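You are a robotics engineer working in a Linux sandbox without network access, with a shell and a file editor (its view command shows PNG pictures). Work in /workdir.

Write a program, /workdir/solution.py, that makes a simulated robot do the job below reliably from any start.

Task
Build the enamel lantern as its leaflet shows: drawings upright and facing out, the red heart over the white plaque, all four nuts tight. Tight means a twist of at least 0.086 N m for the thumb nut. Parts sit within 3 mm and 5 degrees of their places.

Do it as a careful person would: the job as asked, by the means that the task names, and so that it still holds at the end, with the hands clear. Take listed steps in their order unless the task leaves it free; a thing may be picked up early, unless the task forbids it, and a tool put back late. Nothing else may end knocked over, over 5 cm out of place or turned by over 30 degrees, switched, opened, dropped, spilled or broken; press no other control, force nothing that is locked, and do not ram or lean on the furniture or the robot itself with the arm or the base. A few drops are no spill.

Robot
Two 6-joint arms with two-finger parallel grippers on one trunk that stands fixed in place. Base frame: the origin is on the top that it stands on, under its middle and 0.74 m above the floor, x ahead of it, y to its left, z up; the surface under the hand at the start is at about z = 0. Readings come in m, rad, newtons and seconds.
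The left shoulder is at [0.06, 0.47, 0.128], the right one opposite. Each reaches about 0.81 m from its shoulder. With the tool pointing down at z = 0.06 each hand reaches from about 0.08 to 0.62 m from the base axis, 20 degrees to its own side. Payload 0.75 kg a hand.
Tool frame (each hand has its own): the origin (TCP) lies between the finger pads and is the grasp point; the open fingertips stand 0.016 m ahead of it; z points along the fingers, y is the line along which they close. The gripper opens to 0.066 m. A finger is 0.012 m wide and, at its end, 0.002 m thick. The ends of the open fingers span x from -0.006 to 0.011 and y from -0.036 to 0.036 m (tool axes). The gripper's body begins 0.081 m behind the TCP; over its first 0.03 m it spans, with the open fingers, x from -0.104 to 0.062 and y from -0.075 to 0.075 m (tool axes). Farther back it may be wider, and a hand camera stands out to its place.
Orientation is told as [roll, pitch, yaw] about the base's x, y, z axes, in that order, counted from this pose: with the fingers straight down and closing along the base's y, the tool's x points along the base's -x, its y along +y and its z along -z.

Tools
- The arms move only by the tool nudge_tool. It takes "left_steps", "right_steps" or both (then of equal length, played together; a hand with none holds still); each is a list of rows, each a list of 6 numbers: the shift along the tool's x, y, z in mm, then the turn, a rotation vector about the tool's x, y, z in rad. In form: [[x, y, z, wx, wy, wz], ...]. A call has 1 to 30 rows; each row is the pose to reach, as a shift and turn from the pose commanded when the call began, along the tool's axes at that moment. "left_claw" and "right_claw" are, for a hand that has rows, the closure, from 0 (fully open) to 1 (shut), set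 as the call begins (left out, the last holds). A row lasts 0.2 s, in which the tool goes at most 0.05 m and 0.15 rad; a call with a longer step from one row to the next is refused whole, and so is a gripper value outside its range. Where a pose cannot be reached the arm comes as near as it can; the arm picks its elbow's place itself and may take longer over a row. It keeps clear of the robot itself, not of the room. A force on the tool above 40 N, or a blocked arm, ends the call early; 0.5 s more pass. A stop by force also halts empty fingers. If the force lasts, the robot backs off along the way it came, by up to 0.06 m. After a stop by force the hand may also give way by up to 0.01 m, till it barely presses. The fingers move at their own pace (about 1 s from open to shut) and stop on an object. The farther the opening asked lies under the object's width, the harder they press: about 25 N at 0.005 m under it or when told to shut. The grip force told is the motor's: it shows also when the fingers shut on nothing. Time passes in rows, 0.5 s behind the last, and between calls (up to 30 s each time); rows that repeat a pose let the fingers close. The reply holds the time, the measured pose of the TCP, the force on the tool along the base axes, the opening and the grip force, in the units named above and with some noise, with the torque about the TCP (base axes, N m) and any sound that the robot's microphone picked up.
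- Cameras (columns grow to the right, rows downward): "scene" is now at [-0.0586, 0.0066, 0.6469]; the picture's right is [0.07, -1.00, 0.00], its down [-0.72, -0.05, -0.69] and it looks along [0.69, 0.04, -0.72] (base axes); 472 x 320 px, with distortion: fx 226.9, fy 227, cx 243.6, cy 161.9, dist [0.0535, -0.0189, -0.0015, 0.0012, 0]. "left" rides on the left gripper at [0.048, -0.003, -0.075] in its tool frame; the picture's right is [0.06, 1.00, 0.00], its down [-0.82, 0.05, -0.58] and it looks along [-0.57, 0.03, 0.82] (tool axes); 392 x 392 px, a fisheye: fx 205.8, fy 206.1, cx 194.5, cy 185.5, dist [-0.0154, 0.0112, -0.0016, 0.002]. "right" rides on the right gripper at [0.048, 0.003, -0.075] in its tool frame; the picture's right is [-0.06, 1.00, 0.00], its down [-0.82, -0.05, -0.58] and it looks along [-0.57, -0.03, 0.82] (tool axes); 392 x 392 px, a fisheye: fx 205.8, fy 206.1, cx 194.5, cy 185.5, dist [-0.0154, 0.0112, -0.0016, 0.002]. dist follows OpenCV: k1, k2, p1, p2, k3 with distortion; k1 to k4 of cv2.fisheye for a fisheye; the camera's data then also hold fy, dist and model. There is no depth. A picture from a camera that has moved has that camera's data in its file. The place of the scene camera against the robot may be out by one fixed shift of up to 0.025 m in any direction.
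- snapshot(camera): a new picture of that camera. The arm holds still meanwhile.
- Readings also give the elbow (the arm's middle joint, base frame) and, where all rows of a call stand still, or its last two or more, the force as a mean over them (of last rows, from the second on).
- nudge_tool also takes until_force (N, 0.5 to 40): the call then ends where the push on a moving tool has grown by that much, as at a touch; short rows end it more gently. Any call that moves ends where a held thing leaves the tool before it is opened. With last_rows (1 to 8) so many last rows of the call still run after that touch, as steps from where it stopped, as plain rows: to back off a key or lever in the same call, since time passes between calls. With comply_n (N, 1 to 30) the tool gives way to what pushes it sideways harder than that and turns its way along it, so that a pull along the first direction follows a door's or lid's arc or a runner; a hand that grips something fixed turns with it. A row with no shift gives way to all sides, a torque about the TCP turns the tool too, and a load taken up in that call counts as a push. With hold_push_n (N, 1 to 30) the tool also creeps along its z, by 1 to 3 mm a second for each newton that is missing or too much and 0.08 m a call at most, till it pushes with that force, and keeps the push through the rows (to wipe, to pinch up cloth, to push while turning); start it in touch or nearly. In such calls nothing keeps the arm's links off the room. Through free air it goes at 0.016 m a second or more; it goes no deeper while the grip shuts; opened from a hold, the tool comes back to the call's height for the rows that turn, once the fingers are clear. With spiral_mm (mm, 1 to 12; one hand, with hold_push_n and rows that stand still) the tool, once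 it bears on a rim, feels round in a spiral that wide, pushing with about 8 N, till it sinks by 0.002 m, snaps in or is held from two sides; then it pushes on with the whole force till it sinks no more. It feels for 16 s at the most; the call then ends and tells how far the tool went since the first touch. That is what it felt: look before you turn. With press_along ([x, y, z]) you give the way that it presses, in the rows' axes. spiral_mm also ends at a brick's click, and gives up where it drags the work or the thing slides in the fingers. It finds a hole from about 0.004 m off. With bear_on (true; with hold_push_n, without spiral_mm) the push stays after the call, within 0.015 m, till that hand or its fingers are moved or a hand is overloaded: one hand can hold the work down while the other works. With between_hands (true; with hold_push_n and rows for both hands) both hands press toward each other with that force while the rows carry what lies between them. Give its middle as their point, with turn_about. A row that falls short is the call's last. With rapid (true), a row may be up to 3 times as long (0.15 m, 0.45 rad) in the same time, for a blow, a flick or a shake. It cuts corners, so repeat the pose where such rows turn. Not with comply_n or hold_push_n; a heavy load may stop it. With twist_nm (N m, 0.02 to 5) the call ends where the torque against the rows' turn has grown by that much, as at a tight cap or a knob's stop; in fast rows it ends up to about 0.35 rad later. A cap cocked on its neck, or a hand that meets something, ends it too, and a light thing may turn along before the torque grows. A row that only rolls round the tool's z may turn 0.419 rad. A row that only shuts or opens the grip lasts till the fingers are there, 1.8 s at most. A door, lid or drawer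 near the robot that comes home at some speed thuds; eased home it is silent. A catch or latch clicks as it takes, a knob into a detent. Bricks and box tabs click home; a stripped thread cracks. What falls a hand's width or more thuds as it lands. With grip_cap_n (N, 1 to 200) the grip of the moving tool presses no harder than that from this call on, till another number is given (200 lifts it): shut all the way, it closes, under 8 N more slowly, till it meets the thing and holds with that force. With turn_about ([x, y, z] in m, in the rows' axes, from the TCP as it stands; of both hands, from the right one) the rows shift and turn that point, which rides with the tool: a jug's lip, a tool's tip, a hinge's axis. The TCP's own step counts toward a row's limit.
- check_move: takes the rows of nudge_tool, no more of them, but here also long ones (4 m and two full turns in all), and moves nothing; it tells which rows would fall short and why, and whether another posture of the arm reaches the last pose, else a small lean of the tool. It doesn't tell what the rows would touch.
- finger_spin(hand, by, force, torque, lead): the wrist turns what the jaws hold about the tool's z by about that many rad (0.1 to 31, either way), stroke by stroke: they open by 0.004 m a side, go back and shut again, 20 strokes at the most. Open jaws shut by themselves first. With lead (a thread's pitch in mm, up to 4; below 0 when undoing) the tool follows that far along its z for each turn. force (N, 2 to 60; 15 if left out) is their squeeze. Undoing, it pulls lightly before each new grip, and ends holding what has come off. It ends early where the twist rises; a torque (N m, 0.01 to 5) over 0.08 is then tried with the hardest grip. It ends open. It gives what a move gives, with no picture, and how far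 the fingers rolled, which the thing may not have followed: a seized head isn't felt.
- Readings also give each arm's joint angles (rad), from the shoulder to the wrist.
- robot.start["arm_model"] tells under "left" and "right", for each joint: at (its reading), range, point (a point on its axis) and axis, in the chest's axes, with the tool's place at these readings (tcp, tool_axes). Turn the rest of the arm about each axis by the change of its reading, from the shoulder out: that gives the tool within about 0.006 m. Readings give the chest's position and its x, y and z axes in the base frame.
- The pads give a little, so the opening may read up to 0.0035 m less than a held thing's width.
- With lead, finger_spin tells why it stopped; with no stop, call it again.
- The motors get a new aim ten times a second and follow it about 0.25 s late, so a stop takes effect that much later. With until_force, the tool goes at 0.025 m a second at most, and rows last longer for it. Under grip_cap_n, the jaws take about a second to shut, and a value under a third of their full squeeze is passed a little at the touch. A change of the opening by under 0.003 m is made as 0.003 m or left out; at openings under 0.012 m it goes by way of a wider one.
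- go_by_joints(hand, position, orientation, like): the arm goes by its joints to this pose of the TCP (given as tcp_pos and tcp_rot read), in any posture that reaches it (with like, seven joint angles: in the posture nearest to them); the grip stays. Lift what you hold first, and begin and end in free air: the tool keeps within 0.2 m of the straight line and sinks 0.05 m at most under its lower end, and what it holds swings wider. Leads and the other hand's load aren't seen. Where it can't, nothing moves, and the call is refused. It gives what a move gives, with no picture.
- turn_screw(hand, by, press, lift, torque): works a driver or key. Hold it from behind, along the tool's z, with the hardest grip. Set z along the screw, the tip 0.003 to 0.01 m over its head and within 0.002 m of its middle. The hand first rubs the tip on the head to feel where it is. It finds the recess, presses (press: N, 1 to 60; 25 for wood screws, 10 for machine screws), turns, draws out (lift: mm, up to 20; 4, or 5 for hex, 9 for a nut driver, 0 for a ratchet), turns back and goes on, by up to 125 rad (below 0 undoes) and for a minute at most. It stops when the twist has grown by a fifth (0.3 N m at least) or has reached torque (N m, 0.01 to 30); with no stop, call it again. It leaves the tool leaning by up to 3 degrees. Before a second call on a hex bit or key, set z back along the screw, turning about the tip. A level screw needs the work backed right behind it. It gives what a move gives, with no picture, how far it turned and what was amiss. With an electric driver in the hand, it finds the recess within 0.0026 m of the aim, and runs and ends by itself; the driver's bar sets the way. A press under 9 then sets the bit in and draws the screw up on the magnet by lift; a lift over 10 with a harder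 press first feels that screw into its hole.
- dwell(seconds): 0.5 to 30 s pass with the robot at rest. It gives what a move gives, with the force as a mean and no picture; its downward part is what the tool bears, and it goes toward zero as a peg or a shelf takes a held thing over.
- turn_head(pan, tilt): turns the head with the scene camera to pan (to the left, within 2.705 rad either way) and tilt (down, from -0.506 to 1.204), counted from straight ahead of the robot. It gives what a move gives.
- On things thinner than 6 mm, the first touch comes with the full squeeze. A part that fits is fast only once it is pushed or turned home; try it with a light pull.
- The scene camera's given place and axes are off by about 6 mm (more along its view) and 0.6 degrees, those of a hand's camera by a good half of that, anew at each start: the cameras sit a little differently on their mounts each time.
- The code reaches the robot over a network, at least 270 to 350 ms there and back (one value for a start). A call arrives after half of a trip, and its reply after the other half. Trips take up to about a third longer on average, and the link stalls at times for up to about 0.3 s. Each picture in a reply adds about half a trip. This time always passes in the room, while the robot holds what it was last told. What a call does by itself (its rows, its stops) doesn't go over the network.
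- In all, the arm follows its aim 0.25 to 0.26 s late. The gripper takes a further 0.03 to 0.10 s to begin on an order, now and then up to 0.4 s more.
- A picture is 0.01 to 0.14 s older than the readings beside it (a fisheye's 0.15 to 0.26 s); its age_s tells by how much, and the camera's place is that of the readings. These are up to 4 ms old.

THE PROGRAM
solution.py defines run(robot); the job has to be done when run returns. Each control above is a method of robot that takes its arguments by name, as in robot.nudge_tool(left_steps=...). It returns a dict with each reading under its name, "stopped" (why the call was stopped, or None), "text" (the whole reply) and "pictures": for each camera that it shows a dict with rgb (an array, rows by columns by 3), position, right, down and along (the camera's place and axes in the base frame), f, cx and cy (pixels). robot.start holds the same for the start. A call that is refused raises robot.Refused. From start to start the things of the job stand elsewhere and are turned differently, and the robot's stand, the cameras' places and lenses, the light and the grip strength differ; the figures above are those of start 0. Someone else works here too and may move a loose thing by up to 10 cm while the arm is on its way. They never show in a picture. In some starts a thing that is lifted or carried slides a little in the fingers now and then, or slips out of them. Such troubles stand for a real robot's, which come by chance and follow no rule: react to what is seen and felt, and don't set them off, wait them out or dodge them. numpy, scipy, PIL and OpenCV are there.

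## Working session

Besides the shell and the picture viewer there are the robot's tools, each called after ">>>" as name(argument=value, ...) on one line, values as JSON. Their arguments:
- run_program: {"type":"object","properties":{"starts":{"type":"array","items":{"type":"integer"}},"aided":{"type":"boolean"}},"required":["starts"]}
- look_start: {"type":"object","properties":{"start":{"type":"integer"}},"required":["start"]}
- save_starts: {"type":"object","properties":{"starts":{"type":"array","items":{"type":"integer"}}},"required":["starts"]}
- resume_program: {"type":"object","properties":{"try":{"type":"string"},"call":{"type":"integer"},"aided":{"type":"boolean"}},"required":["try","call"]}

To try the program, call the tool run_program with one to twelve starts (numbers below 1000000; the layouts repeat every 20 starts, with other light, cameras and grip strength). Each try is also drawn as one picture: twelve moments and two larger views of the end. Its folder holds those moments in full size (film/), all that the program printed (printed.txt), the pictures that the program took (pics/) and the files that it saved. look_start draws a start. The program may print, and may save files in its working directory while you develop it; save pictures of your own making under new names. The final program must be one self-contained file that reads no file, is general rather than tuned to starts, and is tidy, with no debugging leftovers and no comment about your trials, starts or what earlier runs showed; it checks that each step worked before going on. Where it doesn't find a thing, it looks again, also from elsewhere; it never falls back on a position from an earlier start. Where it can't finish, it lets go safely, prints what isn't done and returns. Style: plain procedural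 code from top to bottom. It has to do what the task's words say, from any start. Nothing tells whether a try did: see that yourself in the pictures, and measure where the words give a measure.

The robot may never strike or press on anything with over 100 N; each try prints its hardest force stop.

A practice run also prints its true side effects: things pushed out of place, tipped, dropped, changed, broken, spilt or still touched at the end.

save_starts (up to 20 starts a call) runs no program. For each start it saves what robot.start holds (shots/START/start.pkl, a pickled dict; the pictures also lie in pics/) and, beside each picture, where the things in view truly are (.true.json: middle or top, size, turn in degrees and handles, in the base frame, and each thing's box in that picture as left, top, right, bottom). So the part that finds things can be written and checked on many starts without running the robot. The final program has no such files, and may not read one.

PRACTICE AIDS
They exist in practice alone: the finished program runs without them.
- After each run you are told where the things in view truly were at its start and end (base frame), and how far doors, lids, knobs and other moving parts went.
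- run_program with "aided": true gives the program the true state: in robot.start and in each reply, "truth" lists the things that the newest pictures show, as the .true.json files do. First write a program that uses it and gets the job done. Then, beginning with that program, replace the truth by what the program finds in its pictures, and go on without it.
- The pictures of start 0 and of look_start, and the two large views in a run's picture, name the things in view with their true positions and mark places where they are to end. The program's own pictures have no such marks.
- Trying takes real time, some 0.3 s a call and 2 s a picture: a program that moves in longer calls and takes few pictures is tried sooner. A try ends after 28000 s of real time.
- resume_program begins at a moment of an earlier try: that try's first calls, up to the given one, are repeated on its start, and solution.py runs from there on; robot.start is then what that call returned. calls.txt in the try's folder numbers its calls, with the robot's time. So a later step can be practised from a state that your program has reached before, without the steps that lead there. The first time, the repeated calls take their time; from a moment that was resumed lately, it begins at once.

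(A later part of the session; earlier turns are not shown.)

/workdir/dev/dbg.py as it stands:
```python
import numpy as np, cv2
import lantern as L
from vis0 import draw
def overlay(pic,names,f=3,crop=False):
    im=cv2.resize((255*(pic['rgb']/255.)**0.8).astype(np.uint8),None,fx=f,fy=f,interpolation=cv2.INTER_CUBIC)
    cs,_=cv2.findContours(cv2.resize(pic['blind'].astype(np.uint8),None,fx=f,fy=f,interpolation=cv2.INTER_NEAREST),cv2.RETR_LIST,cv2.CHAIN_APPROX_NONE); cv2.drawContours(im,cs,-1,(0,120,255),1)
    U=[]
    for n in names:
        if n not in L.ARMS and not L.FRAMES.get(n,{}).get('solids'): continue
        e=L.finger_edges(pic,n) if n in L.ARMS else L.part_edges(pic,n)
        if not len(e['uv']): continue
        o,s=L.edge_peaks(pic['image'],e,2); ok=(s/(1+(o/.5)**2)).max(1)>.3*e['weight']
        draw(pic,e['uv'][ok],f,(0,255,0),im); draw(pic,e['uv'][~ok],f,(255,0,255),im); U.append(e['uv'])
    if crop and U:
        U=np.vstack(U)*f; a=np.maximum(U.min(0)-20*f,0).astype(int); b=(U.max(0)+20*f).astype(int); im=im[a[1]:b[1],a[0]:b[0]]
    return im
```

```bash
cd /workdir; cat dev/src/g_handling.py
```

```text
# ---------------------------------------------------------------- taking a part

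STILL = [0.05, 0.05, 0, 0, 0, 0.5]
MOVED = [4, 4, 0, 0, 0, 50]
TIPPED = [4, 4, 2, 70, 70, 0]
CREEP = [0.1, 0.02, 0.1, 0.7, 3, 0.7]
SLIP = [2, 0.05, 2, 2, 80, 2]
SLIDE = [2, 0.05, 2, 2, 10, 2]


def grip_on(name, turn, lean):
    """The tool's pose in the part's frame."""
    return upright(0, 0, 0, turn) @ tool_pose(*np.array(GRIPS[kind(name)]["at"]) * MM, 0, lean) @ pose(-PADS)


def jaws_for(name):
    return min((GRIPS[kind(name)]["width"] + (22 if name in ENAMELS else 16)) * MM, OPEN)


def effort(hand, name, tool, height):
    """What it costs to have the tool at this pose and to come down to it from that height: infinite if it cannot be."""
    out = tool[:2, 3] - ARMS[hand]["points"][0, :2]
    top = joints_for(hand, pose((*0.005 * unit(out), height)) @ tool)
    if top is None or joints_for(hand, tool, top) is None:
        return np.inf
    poses = {other: M for other, M in all_poses().items() if other not in (name, "cradle")}
    room = min(clearance(carry(raised(tool, h), hand_points(jaws_for(name))), poses) for h in (0, 0.015, 0.03))
    strain = 0.15 * abs(top[5]) + 0.3 * abs(top[3]) + max(0.7 - top[2], 0) + 4 * max(norm(out) - 0.5, 0)
    return np.inf if room < 0.0015 else strain + 150 * max(0.008 - room, 0)


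def approach_height(name, seat):
    return max(GRIPS[kind(name)]["mouth"] + 20, ROD_TOP + 12 - seat[2, 3] / MM) * MM


def plan(name, start, goal, height, more_leans=()):
    """The best hand and grip for taking a part from one pose to another, and by what angle to turn the second for them; or None."""
    rules, best, least = GRIPS[kind(name)], None, np.inf
    turns = np.array([-0.5, 0.5]) * np.pi if name in ENAMELS else np.arange(rules["turns"]) * 2 * np.pi / rules["turns"]
    for hand in HANDS:
        for rank, lean in enumerate(rules["leans"] + more_leans):
            if least < 0.5 * rank:
                continue
            take = np.array([effort(hand, name, start @ grip_on(name, turn, lean), 0.045) for turn in turns])
            if np.isinf(take.min()):
                continue
            give = np.array([effort(hand, name, goal @ grip_on(name, turn, lean), height) for turn in turns])
            a, b = [(take + give).argmin()] * 2 if name in ENAMELS else (take.argmin(), give.argmin())
            if take[a] + give[b] + 0.5 * rank < least:
                least = take[a] + give[b] + 0.5 * rank
                best = hand, grip_on(name, turns[a], lean), upright(0, 0, 0, turns[b] - turns[a])
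    return best


def look_at(hand, name):
    if follow_up(picture(hand), name, name, STILL, TIPPED if name == "dome" else MOVED) < FAINT:
        raise RuntimeError("the %s is not where it was" % kind(name))


def come_down(name, hand, grip):
    """Brings the open hand over a part, looking at it on the way.

    A panel is all edge from above, so it is looked at from the front and then from a little beside its plane.
    """
    park(OTHER[hand])
    for view in [pose((-0.015, 0, 0)) @ grip_on(name, 0, 0.15), pose((-0.024, 0, 0)) @ grip] if name in ENAMELS else [grip]:
        travel(hand, raised(where(name) @ view, 0.045), OPEN)
        look_at(hand, name)
    glide(hand, raised(where(name) @ grip, 0.032 if name in ENAMELS else 0.022), **{hand + "_claw": 1 - jaws_for(name) / OPEN})
    if name not in ENAMELS:
        look_at(hand, name)


def close_on(name, hand, grip):
    rules = GRIPS[kind(name)]
    glide(hand, where(name) @ grip, pace=0.005)
    for _ in range(3):
        miss = difference(where(hand), where(name) @ grip)[:3]
        if miss[2] > 0.007:
            raise RuntimeError("the fingers came down on something beside the " + kind(name))
        if norm(miss) > 0.0016:
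            settle(hand, where(name) @ grip)
    set_opening(hand, 0, rules["squeeze"])
    if abs(ARMS[hand]["opening"] / MM - rules["width"] + 1.5) > 3.5:
        raise RuntimeError("the grip on the %s is not right" % kind(name))


def take(name, hand, grip):
    """Grips a part. The pads centre it and square it up; along them it stays as it was."""
    close_on(name, hand, grip)
    held = inverse(where(hand)) @ where(name)
    attach(hand + " grip", hand, pose(PADS), [0.7, 0.2, 0.7, 6, 15, 6])
    attach(name, hand + " grip", pose(-PADS) @ shifted(held, difference(inverse(grip), held) * [0, 1, 0, 1, 0, 1]), np.zeros(6))
    FRAMES[name]["solids"] = SHAPES[kind(name)]
    ARMS[hand].update(held=name, grip=grip)


def see_held(pic, hand):
    """Measures where a part now sits in the fingers. Returns how well it was seen."""
    name = ARMS[hand]["held"]
    if name in ENAMELS and pic["lens"] == hand + " lens":
        measure(pic, name)
        return 0.0
    in_recess = name == "cup" and where(name)[2, 3] < 0.055
    return follow_up(pic, name, hand + " grip", CREEP, np.array(SLIDE if name in NUTS else SLIP) * (0.1 if in_recess else 1))


def pick(name, hand, grip):
    come_down(name, hand, grip)
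    take(name, hand, grip)
    FRAMES[name].update(taken=where(name), turned=0.0)
    rise(hand, 0.045, 0.006)
    if name not in ENAMELS:
        see_held(picture(hand), hand)


def bring(hand, goal):
    """The tool's pose that has the held part at the goal."""
    return goal @ inverse(where(ARMS[hand]["held"])) @ where(hand)


def let_go(hand, parent, local, spread):
    """Opens the fingers on a part that now rests on its parent, and lifts the hand off it."""
    name = ARMS[hand]["held"]
    set_opening(hand, min(jaws_for(name), ARMS[hand]["opening"] + 0.012))
    attach(name, parent, local, spread)
    ARMS[hand]["held"] = None
    rise(hand, 0.025, 0.006)


def set_down(hand, spot):
    """Stands the held part on the board or the table."""
    travel(hand, bring(hand, raised(spot, 0.04)))
    see_held(picture(hand), hand)
    glide(hand, bring(hand, raised(spot, 0.012)))
    settle(hand, bring(hand, raised(spot, 0.012)))
    glide(hand, bring(hand, raised(spot, -0.002)), pace=0.003, learn=False)
    let_go(hand, None, where(ARMS[hand]["held"]), [1, 1, 1, 0, 0, 10])


# ---------------------------------------------------------------- fitting a part

def seat_of(name):
    """Where a part belongs. A panel's seat follows the two posts whose grooves take it, the dome's the frame."""
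    M = where("base") @ SEATS[name]
    if name == "dome":
        M[:2, 3] = where("frame")[:2, 3]
    if name not in ENAMELS:
        return M
    shifts = []
    for end in carry(M, [(0, -0.034, 0.07), (0, 0.034, 0.07)]):
        post = min(POSTS, key=lambda post: norm(where(post)[:2, 3] - end[:2]))
        shifts.append((carry(where(post) @ inverse(seat_of(post)), end) - end) @ M[:3, :3])
    return M @ upright(*np.mean(shifts, 0)[:2], 0, (shifts[0][0] - shifts[1][0]) / 0.068)


def off_seat(name):
    return difference(where(name), seat_of(name))


def viewpoints(hand):
    """Poses from which the other hand sees the held part from the side, clear of this hand; the best first."""
    name, other = ARMS[hand]["held"], OTHER[hand]
    mouth = raised(seat_of(name), GRIPS[kind(name)]["mouth"] * MM)
    ways = [ARMS[hand]["q"], reach(hand, bring(hand, raised(mouth, -0.012)), ARMS[hand]["q"])]
    body, bones = [cKDTree(np.vstack(points)) for points in zip(*[arm_points(hand, q, 0.03) for q in ways])]
    poses, found = all_poses(), []
    for yaw, lean, far in product(np.arange(-2.1, 0.1, 0.26) * ARMS[other]["side"], (0.75, 0.95), (0.16, 0.18, 0.2, 0.23, 0.26)):
        M = tool_pose(0, 0, 0, yaw, lean)
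        M[:3, 3] = mouth[:3, 3] - carry(M @ FRAMES[other + " mount"]["local"], (0, -0.15 * far, far))
        q = joints_for(other, M)
        if q is None:
            continue
        points, middle = arm_points(other, q, OPEN)
        gaps = [tree.query(P)[0].min() - girth for tree, P, girth in ((body, points, 0), (bones, points, 0.04), (body, middle, 0.04), (bones, middle, 0.08))]
        if min(gaps) > 0.035 and clearance(points, poses) > 0.02 and clearance(middle, poses) > 0.06:
            askew = np.arccos(abs(where(hand)[:2, 1] @ [np.cos(yaw), np.sin(yaw)])) * (name in ENAMELS)
            found.append((max(askew, 0.3) ** 2 + 8 * far + 0.2 * abs(q[3]), M))
    return [M for _, M in sorted(found, key=lambda item: item[0])]


def watch(hand):
    """Brings the other hand's camera to where it sees the held part from the side."""
    for view in viewpoints(hand)[:1]:
        ARMS[OTHER[hand]]["watching"] = True
        travel(OTHER[hand], view, OPEN)


def see_lantern(pic):
    """Measures the lantern so far. Returns how well the clearest of its parts was seen."""
    tops = [name for name in ["frame", *NUTS] if fitted(name)] or [name for name in POSTS if fitted(name)]
    return max([follow_up(pic, "base", "base", STILL, MOVED)] + [measure(pic, name, 0.55) for name in tops])


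def sight(hand):
    """Measures the lantern so far and the held part in new pictures. Tells whether both were seen."""
    name, lantern, part = ARMS[hand]["held"], 0.0, 0.0
    for camera in [OTHER[hand]] * ARMS[OTHER[hand]].get("watching", False) + [hand]:
        pic = picture(camera)
        lantern = max(lantern, see_lantern(pic))
        part = max(part, see_held(pic, hand))
    if part < FAINT and ARMS[hand]["opening"] < 0.00015:
        lose(hand)
    hidden = name == "frame" and not ARMS[OTHER[hand]].get("watching")
    return (hidden or lantern > FAINT) and part > (0.3 if name == "cup" else FAINT)


def line_up(hand, height):
    """Holds the part at this height, looking and correcting until a dip would take it into its seat. Tells whether it got so far."""
    name = ARMS[hand]["held"]
    rules = GRIPS[kind(name)]
    for tries in range(12):
        if not sight(hand):
            return False
        slant = dip_way(hand, name)[0] * [1, 1, 0, 0, 0, 0] * (height - rules["mouth"] * MM)
        goal = shifted(raised(seat_of(name), height), -slant)
        miss = difference(goal, where(name))
        log("line_up", name, miss * 1000, "sd", np.sqrt(np.diag(relative(name, "base") @ STATE["cov"] @ relative(name, "base").T)) * 1000)
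        aside = norm(miss[:2]) + abs(miss[5]) * SHAPES[kind(name)][0]["half"][1] * (kind(name) not in ROUND)
        if max(aside / (0.6 * rules["play"] * MM), abs(miss[2]) / 0.0025, norm(miss[3:5]) / 0.02) < 1 + 0.2 * tries and miss[2] < 0.0025:
            return True
        settle(hand, bring(hand, goal))
    return False


def enter(hand):
    """Lines the held part up over its seat and dips it, again and again until it is seen to have gone in."""
    name = ARMS[hand]["held"]
    rules, high = GRIPS[kind(name)], approach_height(name, SEATS[name])
    mouth, sinks = rules["mouth"] * MM, rules["sinks"] * MM
    travel(hand, bring(hand, raised(seat_of(name), high)))
    if name in (*ENAMELS, "frame", *NUTS, "dome"):
        watch(hand)
    for _ in range(5):
        if sight(hand):
            glide(hand, bring(hand, raised(seat_of(name), mouth + 0.014)), pace=0.015)
            if line_up(hand, mouth + 0.0035):
                dip(hand, name, off_seat(name)[2] - mouth + sinks + 0.0047)
                log("dipped", (off_seat(name)[2] - mouth) * 1000)
                if sight(hand) and off_seat(name)[2] < mouth - sinks:
                    log("seen", (off_seat(name)[2] - mouth) * 1000, off_seat(name) * 1000, [name])
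                    return park(OTHER[hand])
                log("seen NOT IN", (off_seat(name)[2] - mouth) * 1000, off_seat(name) * 1000, [name])
        rise(hand, high - RANDOM.uniform(0, 0.006) - off_seat(name)[2], 0.01)
    raise RuntimeError("the %s would not enter its seat" % kind(name))


def seated(hand, name):
    """Looks at a part that was let go of. Tells whether it is down in its seat."""
    pic, spread = picture(hand), [0.5, 0.5, 0.1, 3, 3, 30 if name in POSTS else 5]
    attach(name, "base", SEATS[name], spread)
    follow_up(pic, "base", "base", STILL, MOVED)
    score = follow_up(pic, name, name, np.zeros(6), [1, 1, 0, 0, 0, 0] if name == "cup" else [1, 1, 3, 30, 30, 30])
    miss = off_seat(name)
    log("placed", miss * 1000, score)
    if score > CLEAR and (miss[2] > 0.003 or norm(miss[3:5]) > 0.08 or name == "cup" and norm(miss[:2]) > 0.0022):
        return False
    attach(name, "base", SEATS[name], spread)
    measure(pic, name)
    return True


def lower(hand):
    """Takes a part that has entered its seat all the way down. If it hangs, it is rocked and tried again."""
    name = ARMS[hand]["held"]
    for tries in range(4):
        while off_seat(name)[2] > 0.011:
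            aim = max(off_seat(name)[2] - 0.025, 0.008)
            glide(hand, bring(hand, raised(seat_of(name), aim)), pace=0.005)
            log("down", off_seat(name) * 1000)
            if off_seat(name)[2] > aim + 0.004:
                break
        height = max(off_seat(name)[2] - 0.013, -0.002)
        for turn in (0.08, -0.08, 0) if tries else (0,):
            glide(hand, bring(hand, raised(seat_of(name), height) @ upright(0, 0, 0, turn * (name in POSTS))), pace=0.002, learn=False)
        log("home", off_seat(name) * 1000)
        if off_seat(name)[2] > 0.008:
            sight(hand)
            continue
        grip = inverse(where(name)) @ where(hand)
        let_go(hand, "base", SEATS[name], np.zeros(6))
        if seated(hand, name):
            return
        take(name, hand, grip)
    raise RuntimeError("the %s would not go down" % kind(name))


def centre_on(hand, name):
    """Sets the open hand upright on a nut's rod, with the fingertips just above the frame."""
    for _ in range(3):
        pic = picture(hand)
        see_lantern(pic)
        fade(name, 1, [0, 0, 0.8, 0, 0, 0])
        score = measure(pic, name)
        goal = tool_pose(*carry(seat_of(name), (0, 0, 0.0185)), heading(where(hand) @ pose(R=DOWN)))
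        miss = difference(goal, where(hand))
        log("centre", miss * 1000, "nut", off_seat(name)[:3] * 1000, score)
        if norm(miss[:2]) < 0.0018 and abs(miss[2]) < 0.0013 and norm(miss[3:]) < 0.025:
            return
        settle(hand, goal)


def screw_down(hand):
    """Runs a nut down in strokes of nearly a turn until the twist rises, then proves it with a new grip and a slow turn."""
    arm = ARMS[hand]
    name, home = arm["held"], False
    nut = FRAMES[name]
    for stroke in range(14):
        before = roll_angle(hand, arm["q"])
        if home:
            stopped = roll(hand, 0.5, step=0.03, twist_nm=PROOF_TWIST)
        else:
            stopped = roll(hand, WIND - before, twist_nm=RUNNING_TWIST)
        nut["turned"] += roll_angle(hand, arm["q"]) - before
        rose = bool(stopped) and "left the tool" not in stopped
        log("stroke", stroke, nut["turned"], stopped, STATE["reading"][hand + "_ft_torque"])
        tight, home = home and rose and nut["turned"] > LEAST_TURNING, rose
        follow(hand, [arm["q"]], learn=False)
        set_opening(hand, OPEN if stopped else jaws_for(name))
        if arm["held"]:
            attach(name, "base", SEATS[name] @ pose((0, 0, 0.004)), [0.2, 0.2, 1, 0, 0, 0])
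            arm["held"] = None
        if tight:
            return
        if stopped:
            centre_on(hand, name)
        roll(hand, (0 if home else -WIND) - roll_angle(hand, arm["q"]))
        centre_on(hand, name)
        set_opening(hand, 0)
        if arm["opening"] < 0.015:
            nut.update(parent=None, solids=[])
            raise RuntimeError("the nut is not on its rod")
    raise RuntimeError("the nut would not tighten")
```

```bash
cd /workdir; cat dev/src/z_run.py; cat dev/wrap.py
```

```text
# ---------------------------------------------------------------- the job

WIND = 2.7
RUNNING_TWIST, PROOF_TWIST = 0.06, 0.1
LEAST_TURNING = 30


def steps():
    """The leaflet's steps: which parts may serve, and their seat on the base."""
    return [(["cup"], pose((0, 0, RECESS_FLOOR * MM))), (["light"], pose((0, 0, (RECESS_FLOOR + 1) * MM))),
            *[(POSTS, pose((x * MM, y * MM, POCKET_FLOOR * MM))) for x, y in CORNERS],
            *[([name], upright(0, 0, (POST_TOP - 70) * MM, side * np.pi / 2) @ pose((-PITCH * MM, 0, 0)))
              for name, side in (("yellow", 1), ("red", 0), ("blue", -1), ("green", 2))],
            (["frame"], pose((0, 0, POST_TOP * MM))),
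            *[(NUTS, pose((x * MM, y * MM, FRAME_TOP * MM))) for x, y in CORNERS],
            (["dome"], pose((0, 0, (FRAME_TOP - 6) * MM)))]


def lift_clear(hand):
    rise(hand, np.clip(0.14 - where(hand)[2, 3], 0.015, 0.1), 0.02)


def draw_base_near():
    """Slides the base toward the robot's middle if a seat is too far for its hand. It is held between its edge and its recess."""
    middle = where("base")[:2, 3]
    left, right = [ARMS[hand]["points"][0, :2] for hand in HANDS]
    if norm(middle - left) < 0.55 and norm(middle + [0, PITCH * MM] - right) < 0.572:
        return
    way = np.array([0.26, -0.01]) - middle
    grip = grip_on("base", np.pi / 2, 0)
    hand = min(HANDS, key=lambda hand: effort(hand, "base", where("base") @ grip, 0.11))
    come_down("base", hand, grip)
    close_on("base", hand, grip)
    before = where(hand)
    glide(hand, pose((*unit(way) * min(norm(way), 0.052), 0)) @ before, pace=0.004, learn=False)
    follow(hand, [ARMS[hand]["q"]], learn=False)
    FRAMES["base"]["local"] = pose(difference(where(hand), before)[:3] * [1, 1, 0]) @ FRAMES["base"]["local"]
    fade("base", 1, MOVED)
    set_opening(hand, jaws_for("base"))
    rise(hand, 0.03, 0.006)
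    look_at(hand, "base")
    lift_clear(hand)


def shared_spots(name):
    """Level places that both hands reach, the roomiest first. The board's edges are left out."""
    poses, spots = {other: M for other, M in all_poses().items() if other != name}, []
    for x, y in product(np.arange(0.09, 0.35, 0.01), np.arange(-0.1, 0.11, 0.01)):
        along = carry(inverse(STATE["board"]), (x, y, 0))[0]
        stretch = max(norm(arm["points"][0, :2] - [x, y]) for arm in ARMS.values())
        if stretch < 0.565 and along < 0.12 and abs(along + 0.112) > 0.025:
            room = min(clearance(np.array([[x, y, 0.1]]), poses), 3 * clearance(np.array([[x, y, 0.03]]), poses) - 0.01)
            spots.append((room - 0.1 * stretch, pose((x, y, 0.006 if along > -0.112 else 0.001))))
    return [M for _, M in sorted(spots, key=lambda item: -item[0])]


def pass_over(name, seat):
    """Moves a part to where the hand that reaches its seat can take it."""
    for spot in shared_spots(name)[:40:4] if kind(name) in (*ROUND, "post") else ():
        first = plan(name, where(name), spot, 0.04, (0.35, -0.35))
        if first and plan(name, spot, where("base") @ seat, approach_height(name, seat)):
            hand, grip, turn = first
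            log("plan pass", name, hand, spot[:3, 3] * 1000)
            pick(name, hand, grip)
            set_down(hand, spot @ turn)
            look_at(hand, name)
            return lift_clear(hand)
    raise RuntimeError("no hand can take the %s to its seat" % kind(name))


def clear_hands(keep):
    """Lifts both hands out of the way. What a hand still holds it keeps, or else puts back."""
    for hand in sorted(HANDS, key=lambda hand: not ARMS[hand].get("watching")):
        arm = ARMS[hand]
        if arm["held"]:
            rise(hand, max(0.125 - where(arm["held"])[2, 3], 0.005))
        if arm["held"] and not keep:
            set_down(hand, FRAMES[arm["held"]]["taken"])
        if not arm["held"]:
            set_opening(hand, min(arm["opening"] + 0.01, OPEN))
            if not arm.get("watching"):
                lift_clear(hand)
        park(hand)


def fetch(names, seat, attempt):
    """Takes up one of these parts with the hand and the grip that suit the seat. Returns its name and the hand."""
    free = [name for name in names if name in loose_parts()]
    if not any(map(known, free)):
        look_for(free[:1])
    found = sorted(filter(known, free), key=lambda name: where(name)[1, 3] * (1 if name in NUTS else -1))
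    name = found[attempt // 2 % len(found)]
    for _ in range(2):
        route = plan(name, where(name), where("base") @ seat, approach_height(name, seat))
        if route:
            hand, grip, turn = route
            SEATS[name] = seat @ turn
            if name in NUTS:
                SEATS[name] = SEATS[name] @ upright(0, 0, 0, WIND + roll_angle(hand, reach(hand, seat_of(name) @ grip)))
            log("plan", name, hand, difference(where(name) @ grip, pose(R=DOWN)) * 1000)
            pick(name, hand, grip)
            return name, hand
        pass_over(name, seat)
    raise RuntimeError("no hand can take the %s to its seat" % kind(name))


def fit(names, seat):
    """Fits one of these parts to the seat, looking round and going on where something goes wrong."""
    name, hand = None, None
    for attempt in range(7):
        try:
            if attempt:
                clear_hands(keep=attempt % 3)
                look_for(["base"])
            if not name or name in loose_parts():
                name, hand = fetch(names, seat, attempt)
            if fitted(name):
                travel(hand, raised(where(name) @ ARMS[hand]["grip"], 0.03), jaws_for(name))
                take(name, hand, ARMS[hand]["grip"])
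            else:
                enter(hand)
            (screw_down if name in NUTS else lower)(hand)
            lift_clear(hand)
            return name
        except (RuntimeError, STATE["robot"].Refused) as trouble:
            print(trouble)
            log("FAIL", trouble)
    raise RuntimeError("could not fit the " + kind(names[0]))


def run(robot):
    set_up(robot)
    to_do = steps()
    try:
        survey()
        draw_base_near()
        while to_do:
            fit(*to_do[0])
            to_do.pop(0)
    except (RuntimeError, robot.Refused) as trouble:
        print(trouble)
    for _ in range(2):
        try:
            clear_hands(keep=False)
            break
        except (RuntimeError, robot.Refused) as trouble:
            print(trouble)
    print("Not done: " + ", ".join(kind(names[0]) for names, _ in to_do) if to_do else "The lantern is built.")
"""dev wrapper: logging, overlays, checkpoints"""
import sys,os,pickle,time,copy,glob,traceback
sys.path.insert(0,'/workdir/dev')
import numpy as np, cv2
import lantern as L
import dbg
np.set_printoptions(precision=1,suppress=True,linewidth=220)
NM={'base':'lantern base','frame':'top frame','post':'grooved post','cup':'candle cup','light':'tea light','nut':'thumb nut','dome':'copper dome','red':'red heart panel','blue':'blue flower panel','green':'green leaf panel','yellow':'yellow star panel'}
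G=dict(n=0,t=0,truth=None,pic=None,depth=0)
LOG=open('log.txt','w',buffering=1)
def log(*a): print('[%d %.0fs]'%(G['n'],G['t']),*[truth_err(['base']+x) if type(x)==list and x and type(x[0])==str else x for x in a],file=LOG)
L.log=log
class Proxy:
    def __init__(s,r): s._r=r; s.start=r.start; s.Refused=r.Refused
    def __getattr__(s,k):
        f=getattr(s._r,k)
        def g(**kw):
            flush(); r=f(**kw); G['n']+=1; G['t']=r.get('time_s',G['t'])
            if 'truth' in r: G['truth']=r['truth']
            x=[(a,r[a]) for a in r if 'reach' in a or 'sound' in a or 'heard' in a or 'left the' in a]
            if r.get('stopped') or x: log('!!',k,r.get('stopped'),x)
            if k not in('nudge_tool','snapshot'): log(k,kw,'\n'+'\n'.join(l for l in r['text'].split('\n') if not any(w in l for w in('chest','elbow','joint angles','head pan'))))
            return r
        return g
def state(): return dict(S={k:v for k,v in L.STATE.items() if k!='robot'},F=L.FRAMES,A=L.ARMS,E=L.SEATS,n=G['n'])
def restore(d,robot=None):
    L.STATE.clear(); L.STATE.update(d['S'],robot=robot); L.FRAMES.clear(); L.FRAMES.update(d['F']); L.ARMS.clear(); L.ARMS.update(d['A']); G['n']=d['n']; L.SEATS.update(d.get('E',{}))
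    for n,f in L.FRAMES.items():
        if f['solids']: f['solids']=L.RACKED[n] if n in L.RACKED and not f['parent'] else L.SHAPES[L.kind(n)]
def dump(obj,path):
    keep={n:f['solids'] for n,f in L.FRAMES.items()}
    for f in L.FRAMES.values(): f['solids']=[1] if f['solids'] else []
    pickle.dump(obj,open(path,'wb'))
    for n,f in L.FRAMES.items(): f['solids']=keep[n]
def flush():
    if G['pic'] is None: return
    pic,cam,sc=G['pic']; G['pic']=None
    log('pic',cam,' '.join('%s=%.2f'%(n.replace(' ',''),v) for n,v in sc.items()))
    os.makedirs('ov',exist_ok=True); dump(dict(state(),cam=cam,pic=dict({k:v for k,v in pic.items() if k not in('image','blind','rgb')},png=cv2.imencode('.png',pic['rgb'])[1]),names=list(sc)),'ov/%03d.pkl'%G['n'])
def truth_err(names):
    out=[]; B=L.where('base')
    for n in names:
        if not L.known(n) or not G['truth']: continue
        p=L.where(n)[:3,3]; c=[t for t in G['truth'] if t['name']==NM[L.kind(n)]]
        if c:
            t=min(c,key=lambda t:L.norm(p[:2]-t['centre'][:2])); out.append('%s%s'%(n.replace(' ',''),np.r_[p[:2]-t['centre'][:2],p[2]-t['foot_top_z'][0]]*1000)+(str((t['centre'],t['foot_top_z'],t['yaw'],t['tilt'])) if len(names)<3 else ''))
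    return ' '.join(out)
_pic,_measure,_follow=L.picture,L.measure,L.follow
def picture(cam):
    p=_pic(cam); G['pic']=(p,cam,{}); return p
def measure(pic,name,*a,**k):
    s=_measure(pic,name,*a,**k)
    if G['pic'] and s>0: G['pic'][2][name]=s
    return s
def follow(hand,path,**k):
    goal=L.forward(hand,path[-1])[0]; r=_follow(hand,path,**k); a=L.ARMS[hand]; who=sys._getframe(1).f_code.co_name
    log(who,hand[0],len(path),'at',L.where(hand)[:3,3]*1000,'miss',L.difference(L.forward(hand,a['q'])[0],goal)[:3]*1000,'dq',(a['q']-path[-1])*1000,'F',np.array(L.STATE['reading'][hand+'_wrist_force']),'op %.1f'%(a['opening']*1000))
    return r
_centre=L.centre_on
def centre(hand,name):
    _centre(hand,name); log('true',truth_err(['base',name]))
L.picture,L.measure,L.follow,L.centre_on=picture,measure,follow,centre
def checkpoint(tag):
    flush(); log('CHECKPOINT',tag); dump(dict(state(),tag=tag,t=G['t']),'ck_%s.pkl'%tag.replace(' ',''))
def begin(robot,resume=None):
    r=Proxy(robot); G['truth']=robot.start.get('truth')
    if resume and robot.start.get('time_s',1)>0.01: restore(pickle.load(open('/workdir/runs/'+resume,'rb')),r)
    else: L.set_up(r)
    return r
```

```bash
cd /workdir; cat dev/src/a_geometry.py dev/src/b_kit.py dev/src/c_filter.py
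```

```text
"""Builds the enamel lantern as its leaflet shows.

Poses are 4 x 4 matrices in the base frame, in metres; shapes and spreads are written in mm and mrad.
One Kalman filter holds the errors of both arms, of the cameras' mounts and of every part's pose. It is fed by
laying the parts' known outlines on the edges in the pictures.
"""
from itertools import product

import cv2
import numpy as np
from scipy.linalg import block_diag
from scipy.spatial import cKDTree
from scipy.spatial.transform import Rotation

MM = 0.001
HANDS = ("left", "right")
OTHER = dict(left="right", right="left")
RANDOM = np.random.default_rng(0)
STATE = {}
FRAMES = {}
ARMS = {}
SEATS = {}


# ---------------------------------------------------------------- poses and cameras

def rot(w):
    return cv2.Rodrigues(np.asarray(w, float))[0]


def pose(p=(0, 0, 0), R=None):
    M = np.eye(4)
    M[:3, 3] = p
    if R is not None:
        M[:3, :3] = R
    return M


def upright(x, y, z, yaw=0.0):
    return pose((x, y, z), rot((0, 0, yaw)))


def heading(M):
    return np.arctan2(M[1, 0], M[0, 0])


def wrapped(angle):
    return (angle + np.pi) % (2 * np.pi) - np.pi


def ease(t):
    t = np.clip(t, 0, 1)
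    return t * t * (3 - 2 * t)


def inverse(M):
    return pose(-M[:3, :3].T @ M[:3, 3], M[:3, :3].T)


def carry(M, points):
    return np.asarray(points) @ M[:3, :3].T + M[:3, 3]


def shifted(M, twist):
    return pose(M[:3, 3] + twist[:3], rot(twist[3:]) @ M[:3, :3])


def raised(M, height):
    return pose((0, 0, height)) @ M


def difference(A, B):
    return np.r_[A[:3, 3] - B[:3, 3], Rotation.from_matrix(A[:3, :3] @ B[:3, :3].T).as_rotvec()]


def at_point(twists, p):
    """Twists about the origin (one a column), told as twists about the point p."""
    return np.vstack([twists[:3] + np.cross(twists[3:].T, p).T, twists[3:]])


def norm(v):
    return np.linalg.norm(v, axis=-1)


def unit(v):
    return v / (norm(v)[..., None] + 1e-12)


def from_axes(position, axes):
    u, _, v = np.linalg.svd(np.array(axes).T)
    return pose(position, u @ v)


def project(pic, P):
    x, y, z = P[..., 0], P[..., 1], P[..., 2]
    k = pic["dist"]
    if pic["model"] == "fisheye":
        r = np.hypot(x, y) + 1e-12
        t = np.arctan2(r, z)
        q = np.minimum(t, 1.5) ** 2
        s = t * (1 + q * (k[0] + q * (k[1] + q * (k[2] + q * k[3])))) / r
        a, b = x * s, y * s
    else:
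        x, y = x / np.maximum(z, 1e-3), y / np.maximum(z, 1e-3)
        q = np.minimum(x * x + y * y, 2.5)
        s = 1 + q * (k[0] + q * (k[1] + q * k[4]))
        a = x * s + 2 * k[2] * x * y + k[3] * (q + 2 * x * x)
        b = y * s + k[2] * (q + 2 * y * y) + 2 * k[3] * x * y
    return np.stack([pic["f"] * a + pic["cx"], pic["fy"] * b + pic["cy"]], -1)


def rays(pic, uv):
    a = (np.asarray(uv, float).reshape(-1, 2) - [pic["cx"], pic["cy"]]) / [pic["f"], pic["fy"]]
    k = pic["dist"]
    if pic["model"] != "fisheye":
        a = cv2.undistortPoints(a[:, None], np.eye(3), np.array(k))[:, 0]
        return unit(np.c_[a, np.ones(len(a))])
    t = d = norm(a)
    for _ in range(4):
        q = t * t
        t = d / (1 + q * (k[0] + q * (k[1] + q * (k[2] + q * k[3]))))
    return np.c_[unit(a) * np.sin(t)[:, None], np.cos(t)]


# ---------------------------------------------------------------- solids

def line(a, b, step):
    """Points along a line, each with the line's direction."""
    a, b = np.array(a, float), np.array(b, float)
    n = max(1, int(norm(b - a) / step + 0.37))
    return np.c_[a + np.outer((np.arange(n) + 0.5) / n, b - a), np.tile(unit(b - a), (n, 1))]


def ring(x, y, z, r, step):
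    a = np.linspace(0, 2 * np.pi, max(8, int(2 * np.pi * r / step)), endpoint=False)
    return np.c_[x + r * np.cos(a), y + r * np.sin(a), z + 0 * a, -np.sin(a), np.cos(a), 0 * a]


def block(x, y, half_x, half_y, z0, z1, colour, cuts=(), step=3.0):
    lo, hi = np.array([x - half_x, y - half_y, z0]) * MM, np.array([x + half_x, y + half_y, z1]) * MM
    corners = [np.where([i & 1, i & 2, i & 4], hi, lo) for i in range(8)]
    edges = [line(corners[i], corners[i | b], step * MM) for i in range(8) for b in (1, 2, 4) if not i & b]
    return dict(middle=(lo + hi) / 2, half=(hi - lo) / 2, round=None, colour=colour, cuts=cuts, edges=np.vstack(edges))


def drum(x, y, r, z0, z1, colour, cuts=(), step=2.0, cap=False):
    """An upright cylinder, or with cap the part of a ball that stands on the same circle and is as high."""
    rings = [ring(x * MM, y * MM, z * MM, r * MM, step * MM) for z in ([z0] if cap else [z0, z1])]
    radius = (r * r / (z1 - z0) + z1 - z0) / 2 if cap else r
    return dict(block(x, y, r, r, z0, z1, colour, cuts), step=step * MM, edges=np.vstack(rings),
                round=(np.array([x, y, z1 - radius if cap else z0]) * MM, radius * MM, np.array([1, 1, 1.0 * cap])))


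def span(solid, o, D, grow=0.0):
    """Where rays from o enter and leave a solid, and its normals there."""
    D = np.where(np.abs(D) < 1e-9, 1e-9, D)
    centre, half = (solid["middle"] - o) / D, (solid["half"] + grow) / np.abs(D)
    t0, t1 = (centre - half).max(1), (centre + half).min(1)
    n0, n1 = -np.sign(D) * (centre - half == t0[:, None]), np.sign(D) * (centre + half == t1[:, None])
    if solid["round"]:
        centre, r, w = solid["round"]
        q = o - centre
        a, b = (D * D) @ w + 1e-12, D @ (q * w)
        disc = b * b - a * (q * q @ w - r * r)
        root = np.sqrt(np.maximum(disc, 0))
        s0, s1 = np.where(disc > 0, (-b - root) / a, 9.0), np.where(disc > 0, (-b + root) / a, -9.0)
        n0 = np.where((s0 > t0)[:, None], unit((q + s0[:, None] * D) * w), n0)
        n1 = np.where((s1 < t1)[:, None], unit((q + s1[:, None] * D) * w), n1)
        t0, t1 = np.maximum(t0, s0), np.minimum(t1, s1)
    return t0, t1, n0, n1


def distance(solid, points):
    """About how far the points lie outside a solid."""
    d = np.abs(points - solid["middle"]) - solid["half"]
    if solid["round"]:
        centre, r, w = solid["round"]
        d[:, 0], d[:, 1] = -1, np.sqrt((points - centre) ** 2 @ w) - r
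    return norm(np.maximum(d, 0)) + np.minimum(d.max(1), 0)


def cast(poses, eye, D):
    """Depth, name of the part and expected colour along rays from the eye."""
    depth = np.where(D[:, 2] < -0.01, -eye[2] / np.minimum(D[:, 2], -0.01), 5.0)
    owner = np.full(len(D), "table", object)
    colour = np.tile(TABLE[1], (len(D), 1))
    for name, M in poses.items():
        o, local = carry(inverse(M), eye), D @ M[:3, :3]
        for solid in FRAMES[name]["solids"]:
            middle = solid["middle"] - o
            i = np.flatnonzero(middle @ middle - (local @ middle) ** 2 < solid["half"] @ solid["half"])
            if not len(i):
                continue
            t, end, normal, _ = span(solid, o, local[i])
            keep = (t < end) & (t > 0) & (t < depth[i])
            i, t, end, normal = i[keep], t[keep], end[keep], normal[keep]
            paint = np.tile(solid["colour"], (len(i), 1, 1))
            for cut in solid["cuts"] if len(i) else ():
                a, b, _, wall = span(cut, o, local[i], 2e-5)
                inside = (a <= t) & (t < b)
                t = np.where(inside, b, t)
                normal[inside], paint[inside] = -wall[inside], cut["colour"]
            keep = (t < end) & (t < depth[i])
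            i, up = i[keep], np.clip(normal[keep] @ M[2, :3], 0, 1)[:, None]
            depth[i], owner[i], colour[i] = t[keep], name, paint[keep, 0] * (1 - up) + paint[keep, 1] * up
    return depth, owner, colour


def outline(solids, o):
    """Points and directions of the edges of solids as seen from o."""
    edges = []
    for solid in solids:
        edges += [solid["edges"]] + [cut["edges"] for cut in solid["cuts"]]
        if not solid["round"]:
            continue
        centre, r, w = solid["round"]
        v = (o - centre) * w
        d = max(norm(v), 1.01 * r)
        if w[2]:
            limb = ring(0, 0, r * r / d, r * np.sqrt(1 - (r / d) ** 2), solid["step"])
            R = rot(unit(np.cross([0, 0, 1], v)) * np.arccos(v[2] / d))
            limb = np.c_[limb[:, :3] @ R.T + centre, limb[:, 3:] @ R.T]
            edges.append(limb[limb[:, 2] > solid["middle"][2] - solid["half"][2]])
        else:
            for a in np.arctan2(v[1], v[0]) + np.array([1, -1]) * np.arccos(r / d):
                foot = centre + r * np.array([np.cos(a), np.sin(a), 0])
                edges.append(line(foot, foot + solid["half"] * [0, 0, 2], solid["step"]))
    return np.vstack(edges)
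# ---------------------------------------------------------------- the kit and the hand

# Colours of an upright face and of a top face.
TABLE = np.array([[125.0, 90, 55], [185, 155, 115]])
WALNUT = np.array([[65.0, 42, 31], [105, 76, 68]])
SHADE = np.array([[25.0, 14, 8], [45, 28, 20]])
WAX = np.array([[165.0, 142, 112], [240, 238, 235]])
BRASS = np.array([[140.0, 100, 20]] * 2)
COPPER = np.array([[135.0, 65, 35]] * 2)
ENAMELS = dict(red=[125.0, 38, 22], yellow=[140.0, 110, 25], blue=[70.0, 85, 120], green=[60.0, 100, 45])

POSTS = ["post %d" % i for i in range(1, 5)]
NUTS = ["nut %d" % i for i in range(1, 5)]
PARTS = ["base", "frame", "dome", "light", "cup", "red", "blue", "green", "yellow", *POSTS, *NUTS]
ROUND = ("cup", "light", "nut", "dome")

PITCH = 41
CORNERS = [(PITCH, -PITCH), (-PITCH, -PITCH), (PITCH, PITCH), (-PITCH, PITCH)]
PLATE_TOP, POCKET_FLOOR, RECESS_FLOOR, ROD_TOP = 20, 14, 16.5, 104
POST_TOP = POCKET_FLOOR + 75
FRAME_TOP = POST_TOP + 8


def panel(name, hidden):
    """A panel above the height that is hidden. On the red one the copper strip hardly shows."""
    bands = [(hidden, 69, ENAMELS[name])] if name == "red" else [(hidden, 54, ENAMELS[name]), (54, 69, COPPER[0])]
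    return ([block(0, 0, 0.7, 34.6, z0, z1, np.array([colour] * 2), step=2) for z0, z1, colour in bands]
            + [block(0, y, 0.7, 0.02, hidden, 69, COPPER, step=99) for y in (-34.62, 34.62)])


SHAPES = dict(
    base=[block(0, 0, 58, 58, 6, PLATE_TOP, WALNUT,
                [block(x, y, 9.9, 9.9, POCKET_FLOOR, PLATE_TOP, 0.9 * WALNUT) for x, y in CORNERS]
                + [drum(0, 0, 23, RECESS_FLOOR, PLATE_TOP, 0.9 * WALNUT, step=3)])]
    + [block(-58, 0, 0.5, 17, 8.5, 17.5, WAX)] + [drum(x, y, 2, POCKET_FLOOR, ROD_TOP, BRASS, step=4) for x, y in CORNERS],
    cup=[drum(0, 0, 21.5, 0, 10, BRASS)],
    light=[drum(0, 0, 19, 0, 18, WAX)],
    post=[block(0, 0, 9, 9, 0, 75, WALNUT, [drum(0, 0, 2.65, 0, 75, 0.5 * SHADE)]
                + [block(7.4 * x, 7.4 * y, 1.3 + 0.3 * abs(x), 1.3 + 0.3 * abs(y), 0, 75, SHADE, step=6)
                   for x, y in ((1, 0), (-1, 0), (0, 1), (0, -1))], step=2)],
    frame=[block(0, 0, 55, 55, 2, 8, WALNUT, [drum(0, 0, 29.75, 2, 8, 0.8 * WALNUT, step=3)]
                 + [drum(x, y, 3, 2, 8, SHADE) for x, y in CORNERS])],
    nut=[drum(0, 0, 10, 0.7, 12.8, BRASS, step=1.5), drum(0, 0, 10, 12.8, 16.5, BRASS, step=1.5, cap=True)],
    dome=[drum(0, 0, 33, 6, 8, COPPER), drum(0, 0, 33, 8, 20.5, COPPER, cap=True), drum(0, 0, 3, 20, 26, BRASS),
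          drum(0, 0, 8, 26, 36, BRASS, step=1.5)],
    stand=[block(0, 0, 30, 115, -14, 0, TABLE)],
    rack=[block(0, 0, 48, 95, -4, 13, TABLE)],
    cradle=[block(0, 0, 50, 50, -9, 0, TABLE)],
    trunk=[drum(0, 0, 50, 0, 50, SHADE), drum(0, 0, 35, 50, 300, SHADE)],
    **{name: panel(name, 0) for name in ENAMELS})
RACKED = {name: panel(name, 20) for name in ENAMELS}

# For finding a part: its usual height over the table; the height and radius of the patch that it makes in a picture;
# how that patch differs from its surroundings in brightness, redness and yellowness.
LOOKS = dict(base=(5.5, 20, 55, (-0.35, 0.07, -0.05)), frame=(15, 8, 55, (-0.27, 0.1, -0.03)),
             post=(20, 38, 13, (-0.5, 0.07, 0.06)), cup=(6, 5, 21, (-0.34, 0.08, 0.4)),
             light=(6, 15, 19, (0.57, -0.14, -0.19)), nut=(5, 9, 11, (-0.11, 0.01, 0.2)),
             dome=(4, 12, 31, (-0.43, 0.25, 0.16)), red=(10, 44, 13, (-0.59, 0.37, 0.05)),
             blue=(10, 37, 10, (-0.33, -0.24, -0.29)), green=(10, 37, 10, (-0.13, -0.31, 0.04)),
             yellow=(10, 37, 10, (-0.01, -0.07, 0.24)))

# Edges of one finger that show against the room, and points that enclose it (tool axes, y from the pad outward).
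FINGER_EDGES = [((0.7, 0, 15.9), (7.1, 0, 15.65)), ((-22.2, 5.75, -42.3), (-2.6, 0.35, 12.5)),
                ((9.2, 3.4, 11.9), (17.9, 22.7, -31.8))]
FINGER_PIECES = [[(-1.4, 0, 16), (9.3, 0, 16), (9, 2, 16), (-1.4, 2, 16), (-28, 7, -53), (-22, 8, -78), (20, 5.5, -40),
                  (21, 27, -42), (-28, 28, -53)],
                 [(20, 5.5, -39), (27.5, 5.5, -44), (27.5, 6.5, -53), (21, 8, -78), (20, 29, -39), (28, 29, -44),
                  (28, 29, -53), (21, 34, -78), (-22, 8, -78)]]

# How a part is held: where the pads go on it, its width, the squeeze, the tool's leans (the best first) and the part's
# symmetry; then how far above its seat it begins to engage, how far it must sink to be in, and its play there.
GRIPS = dict(
    base=dict(at=(0, 40.5, 21), width=35, squeeze=200),
    cup=dict(at=(0, 0, 10.5), width=43, squeeze=9, leans=(0, 0.15, 0.3, -0.15), turns=24, mouth=3.5, sinks=0.5, play=1.0),
    light=dict(at=(0, 0, 15), width=38, squeeze=7, leans=(0, 0.15, 0.3, -0.15), turns=24, mouth=9, sinks=2.3, play=0.9),
    post=dict(at=(0, 0, 58), width=18, squeeze=200, leans=(0.45, 0.6, 0.3, 0), turns=4, mouth=ROD_TOP - POCKET_FLOOR, sinks=2.3, play=0.9),
    frame=dict(at=(0, 42.5, 0), width=25, squeeze=200, leans=(0, 0.2, 0.35), turns=4, mouth=ROD_TOP - POST_TOP, sinks=2.3, play=0.8),
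    nut=dict(at=(-1.5, 0, 8.5), width=20, squeeze=200, leans=(0,), turns=24, mouth=ROD_TOP - FRAME_TOP, sinks=0.6, play=0.9),
    dome=dict(at=(0, 0, 31), width=16, squeeze=200, leans=(0, 0.2, 0.4), turns=24, mouth=6, sinks=2.3, play=1.0),
    **{name: dict(at=(0, 0, 51), width=2, squeeze=200, leans=(0.4, 0.2, 0, -0.2, -0.4), turns=1, mouth=70, sinks=2.3, play=0.9)
       for name in ENAMELS})
PADS = np.array([1.5, 0, 11]) * MM
# ---------------------------------------------------------------- the filter

def reserve(spread):
    n = len(STATE["mean"])
    STATE["mean"] = np.r_[STATE["mean"], np.zeros(len(spread))]
    STATE["cov"] = block_diag(STATE["cov"], np.diag((np.array(spread) * MM) ** 2))
    return slice(n, n + len(spread))


def fade(name, kept, spread):
    """Keeps a share of what is known of a frame's error and adds fresh doubt along its own axes."""
    slot = FRAMES[name]["slot"]
    STATE["mean"][slot] *= kept
    STATE["cov"][slot] *= kept
    STATE["cov"][:, slot] *= kept
    STATE["cov"][slot, slot] += np.diag((np.array(spread) * MM) ** 2)


def attach(name, parent, local, spread):
    if name not in FRAMES:
        FRAMES[name] = dict(slot=reserve(np.zeros(6)), solids=SHAPES.get(kind(name), []))
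    FRAMES[name].update(parent=parent, local=local)
    fade(name, 0, spread)


def kind(name):
    return name.split()[0]


def forward(hand, q):
    """The tool's pose at these joint angles and the joints' twists."""
    arm = ARMS[hand]
    R, t, axes, points = np.eye(3), np.zeros(3), [], []
    for axis, point, angle in zip(arm["axes"], arm["points"], q - arm["at"]):
        axes.append(R @ axis)
        points.append(R @ point + t)
        R = R @ rot(axis * angle)
        t = points[-1] - R @ point
    return pose(t, R) @ arm["tool"], np.vstack([np.cross(points, axes).T, np.transpose(axes)])


def true_forward(hand, q):
    """Like forward, with the arm's errors (joint offsets, sag, place and tilt of its foot); also their twists."""
    errors = STATE["mean"][ARMS[hand]["slot"]]
    M, J = forward(hand, q)
    bend = np.c_[np.eye(6), np.diag(at_point(J, M[:3, 3])[2])[:, 1:3]]
    M, J = forward(hand, q + bend @ errors[:8])
    return pose(errors[8:11], rot([*errors[11:], 0])) @ M, np.c_[J @ bend, np.eye(6)[:, :5]]


def solve(model, hand, goal, q):
    """Joint angles near q that bring the tool to the goal, or None."""
    for _ in range(25):
        M, J = model(hand, q)
        J, miss = at_point(J[:, :6], M[:3, 3]), difference(goal, M)
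        if np.abs(miss).max() < 2e-5:
            return q
        step = np.linalg.solve(J.T @ J + 1e-6 * np.eye(6), J.T @ miss)
        q = q + step / max(1, np.abs(step).max() / 0.4)
    return None


def locate(name):
    """A frame's pose, and its twist by each of the filter's unknowns."""
    frame = FRAMES[name]
    M, J = locate(frame["parent"]) if frame["parent"] else (np.eye(4), np.zeros((6, len(STATE["mean"]))))
    if name in ARMS:
        M, J[:, ARMS[name]["slot"]] = true_forward(name, ARMS[name]["q"])
    error = STATE["mean"][frame["slot"]]
    M = M @ frame["local"] @ pose(error[:3], rot(error[3:]))
    J[:, frame["slot"]] = at_point(np.kron(np.eye(2), M[:3, :3]), -M[:3, 3])
    return M, J


def where(name):
    return locate(name)[0]


def all_poses():
    return {name: where(name) for name in FRAMES if FRAMES[name]["solids"]}


def relative(name, other):
    """How the filter's unknowns move one frame against another, as twists about the first one's origin."""
    M, twists = locate(name)
    return at_point(twists - locate(other)[1] if other else twists, M[:3, 3])


def observe(H, miss, spread):
    shared = STATE["cov"] @ H.T
    gain = shared @ np.linalg.inv(H @ shared + np.diag((np.array(spread) * MM) ** 2))
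    STATE["mean"] += gain @ miss
    STATE["cov"] -= gain @ shared.T


def remember():
    return STATE["mean"].copy(), STATE["cov"].copy()


def recall(memory):
    STATE["mean"], STATE["cov"] = memory[0].copy(), memory[1].copy()
```

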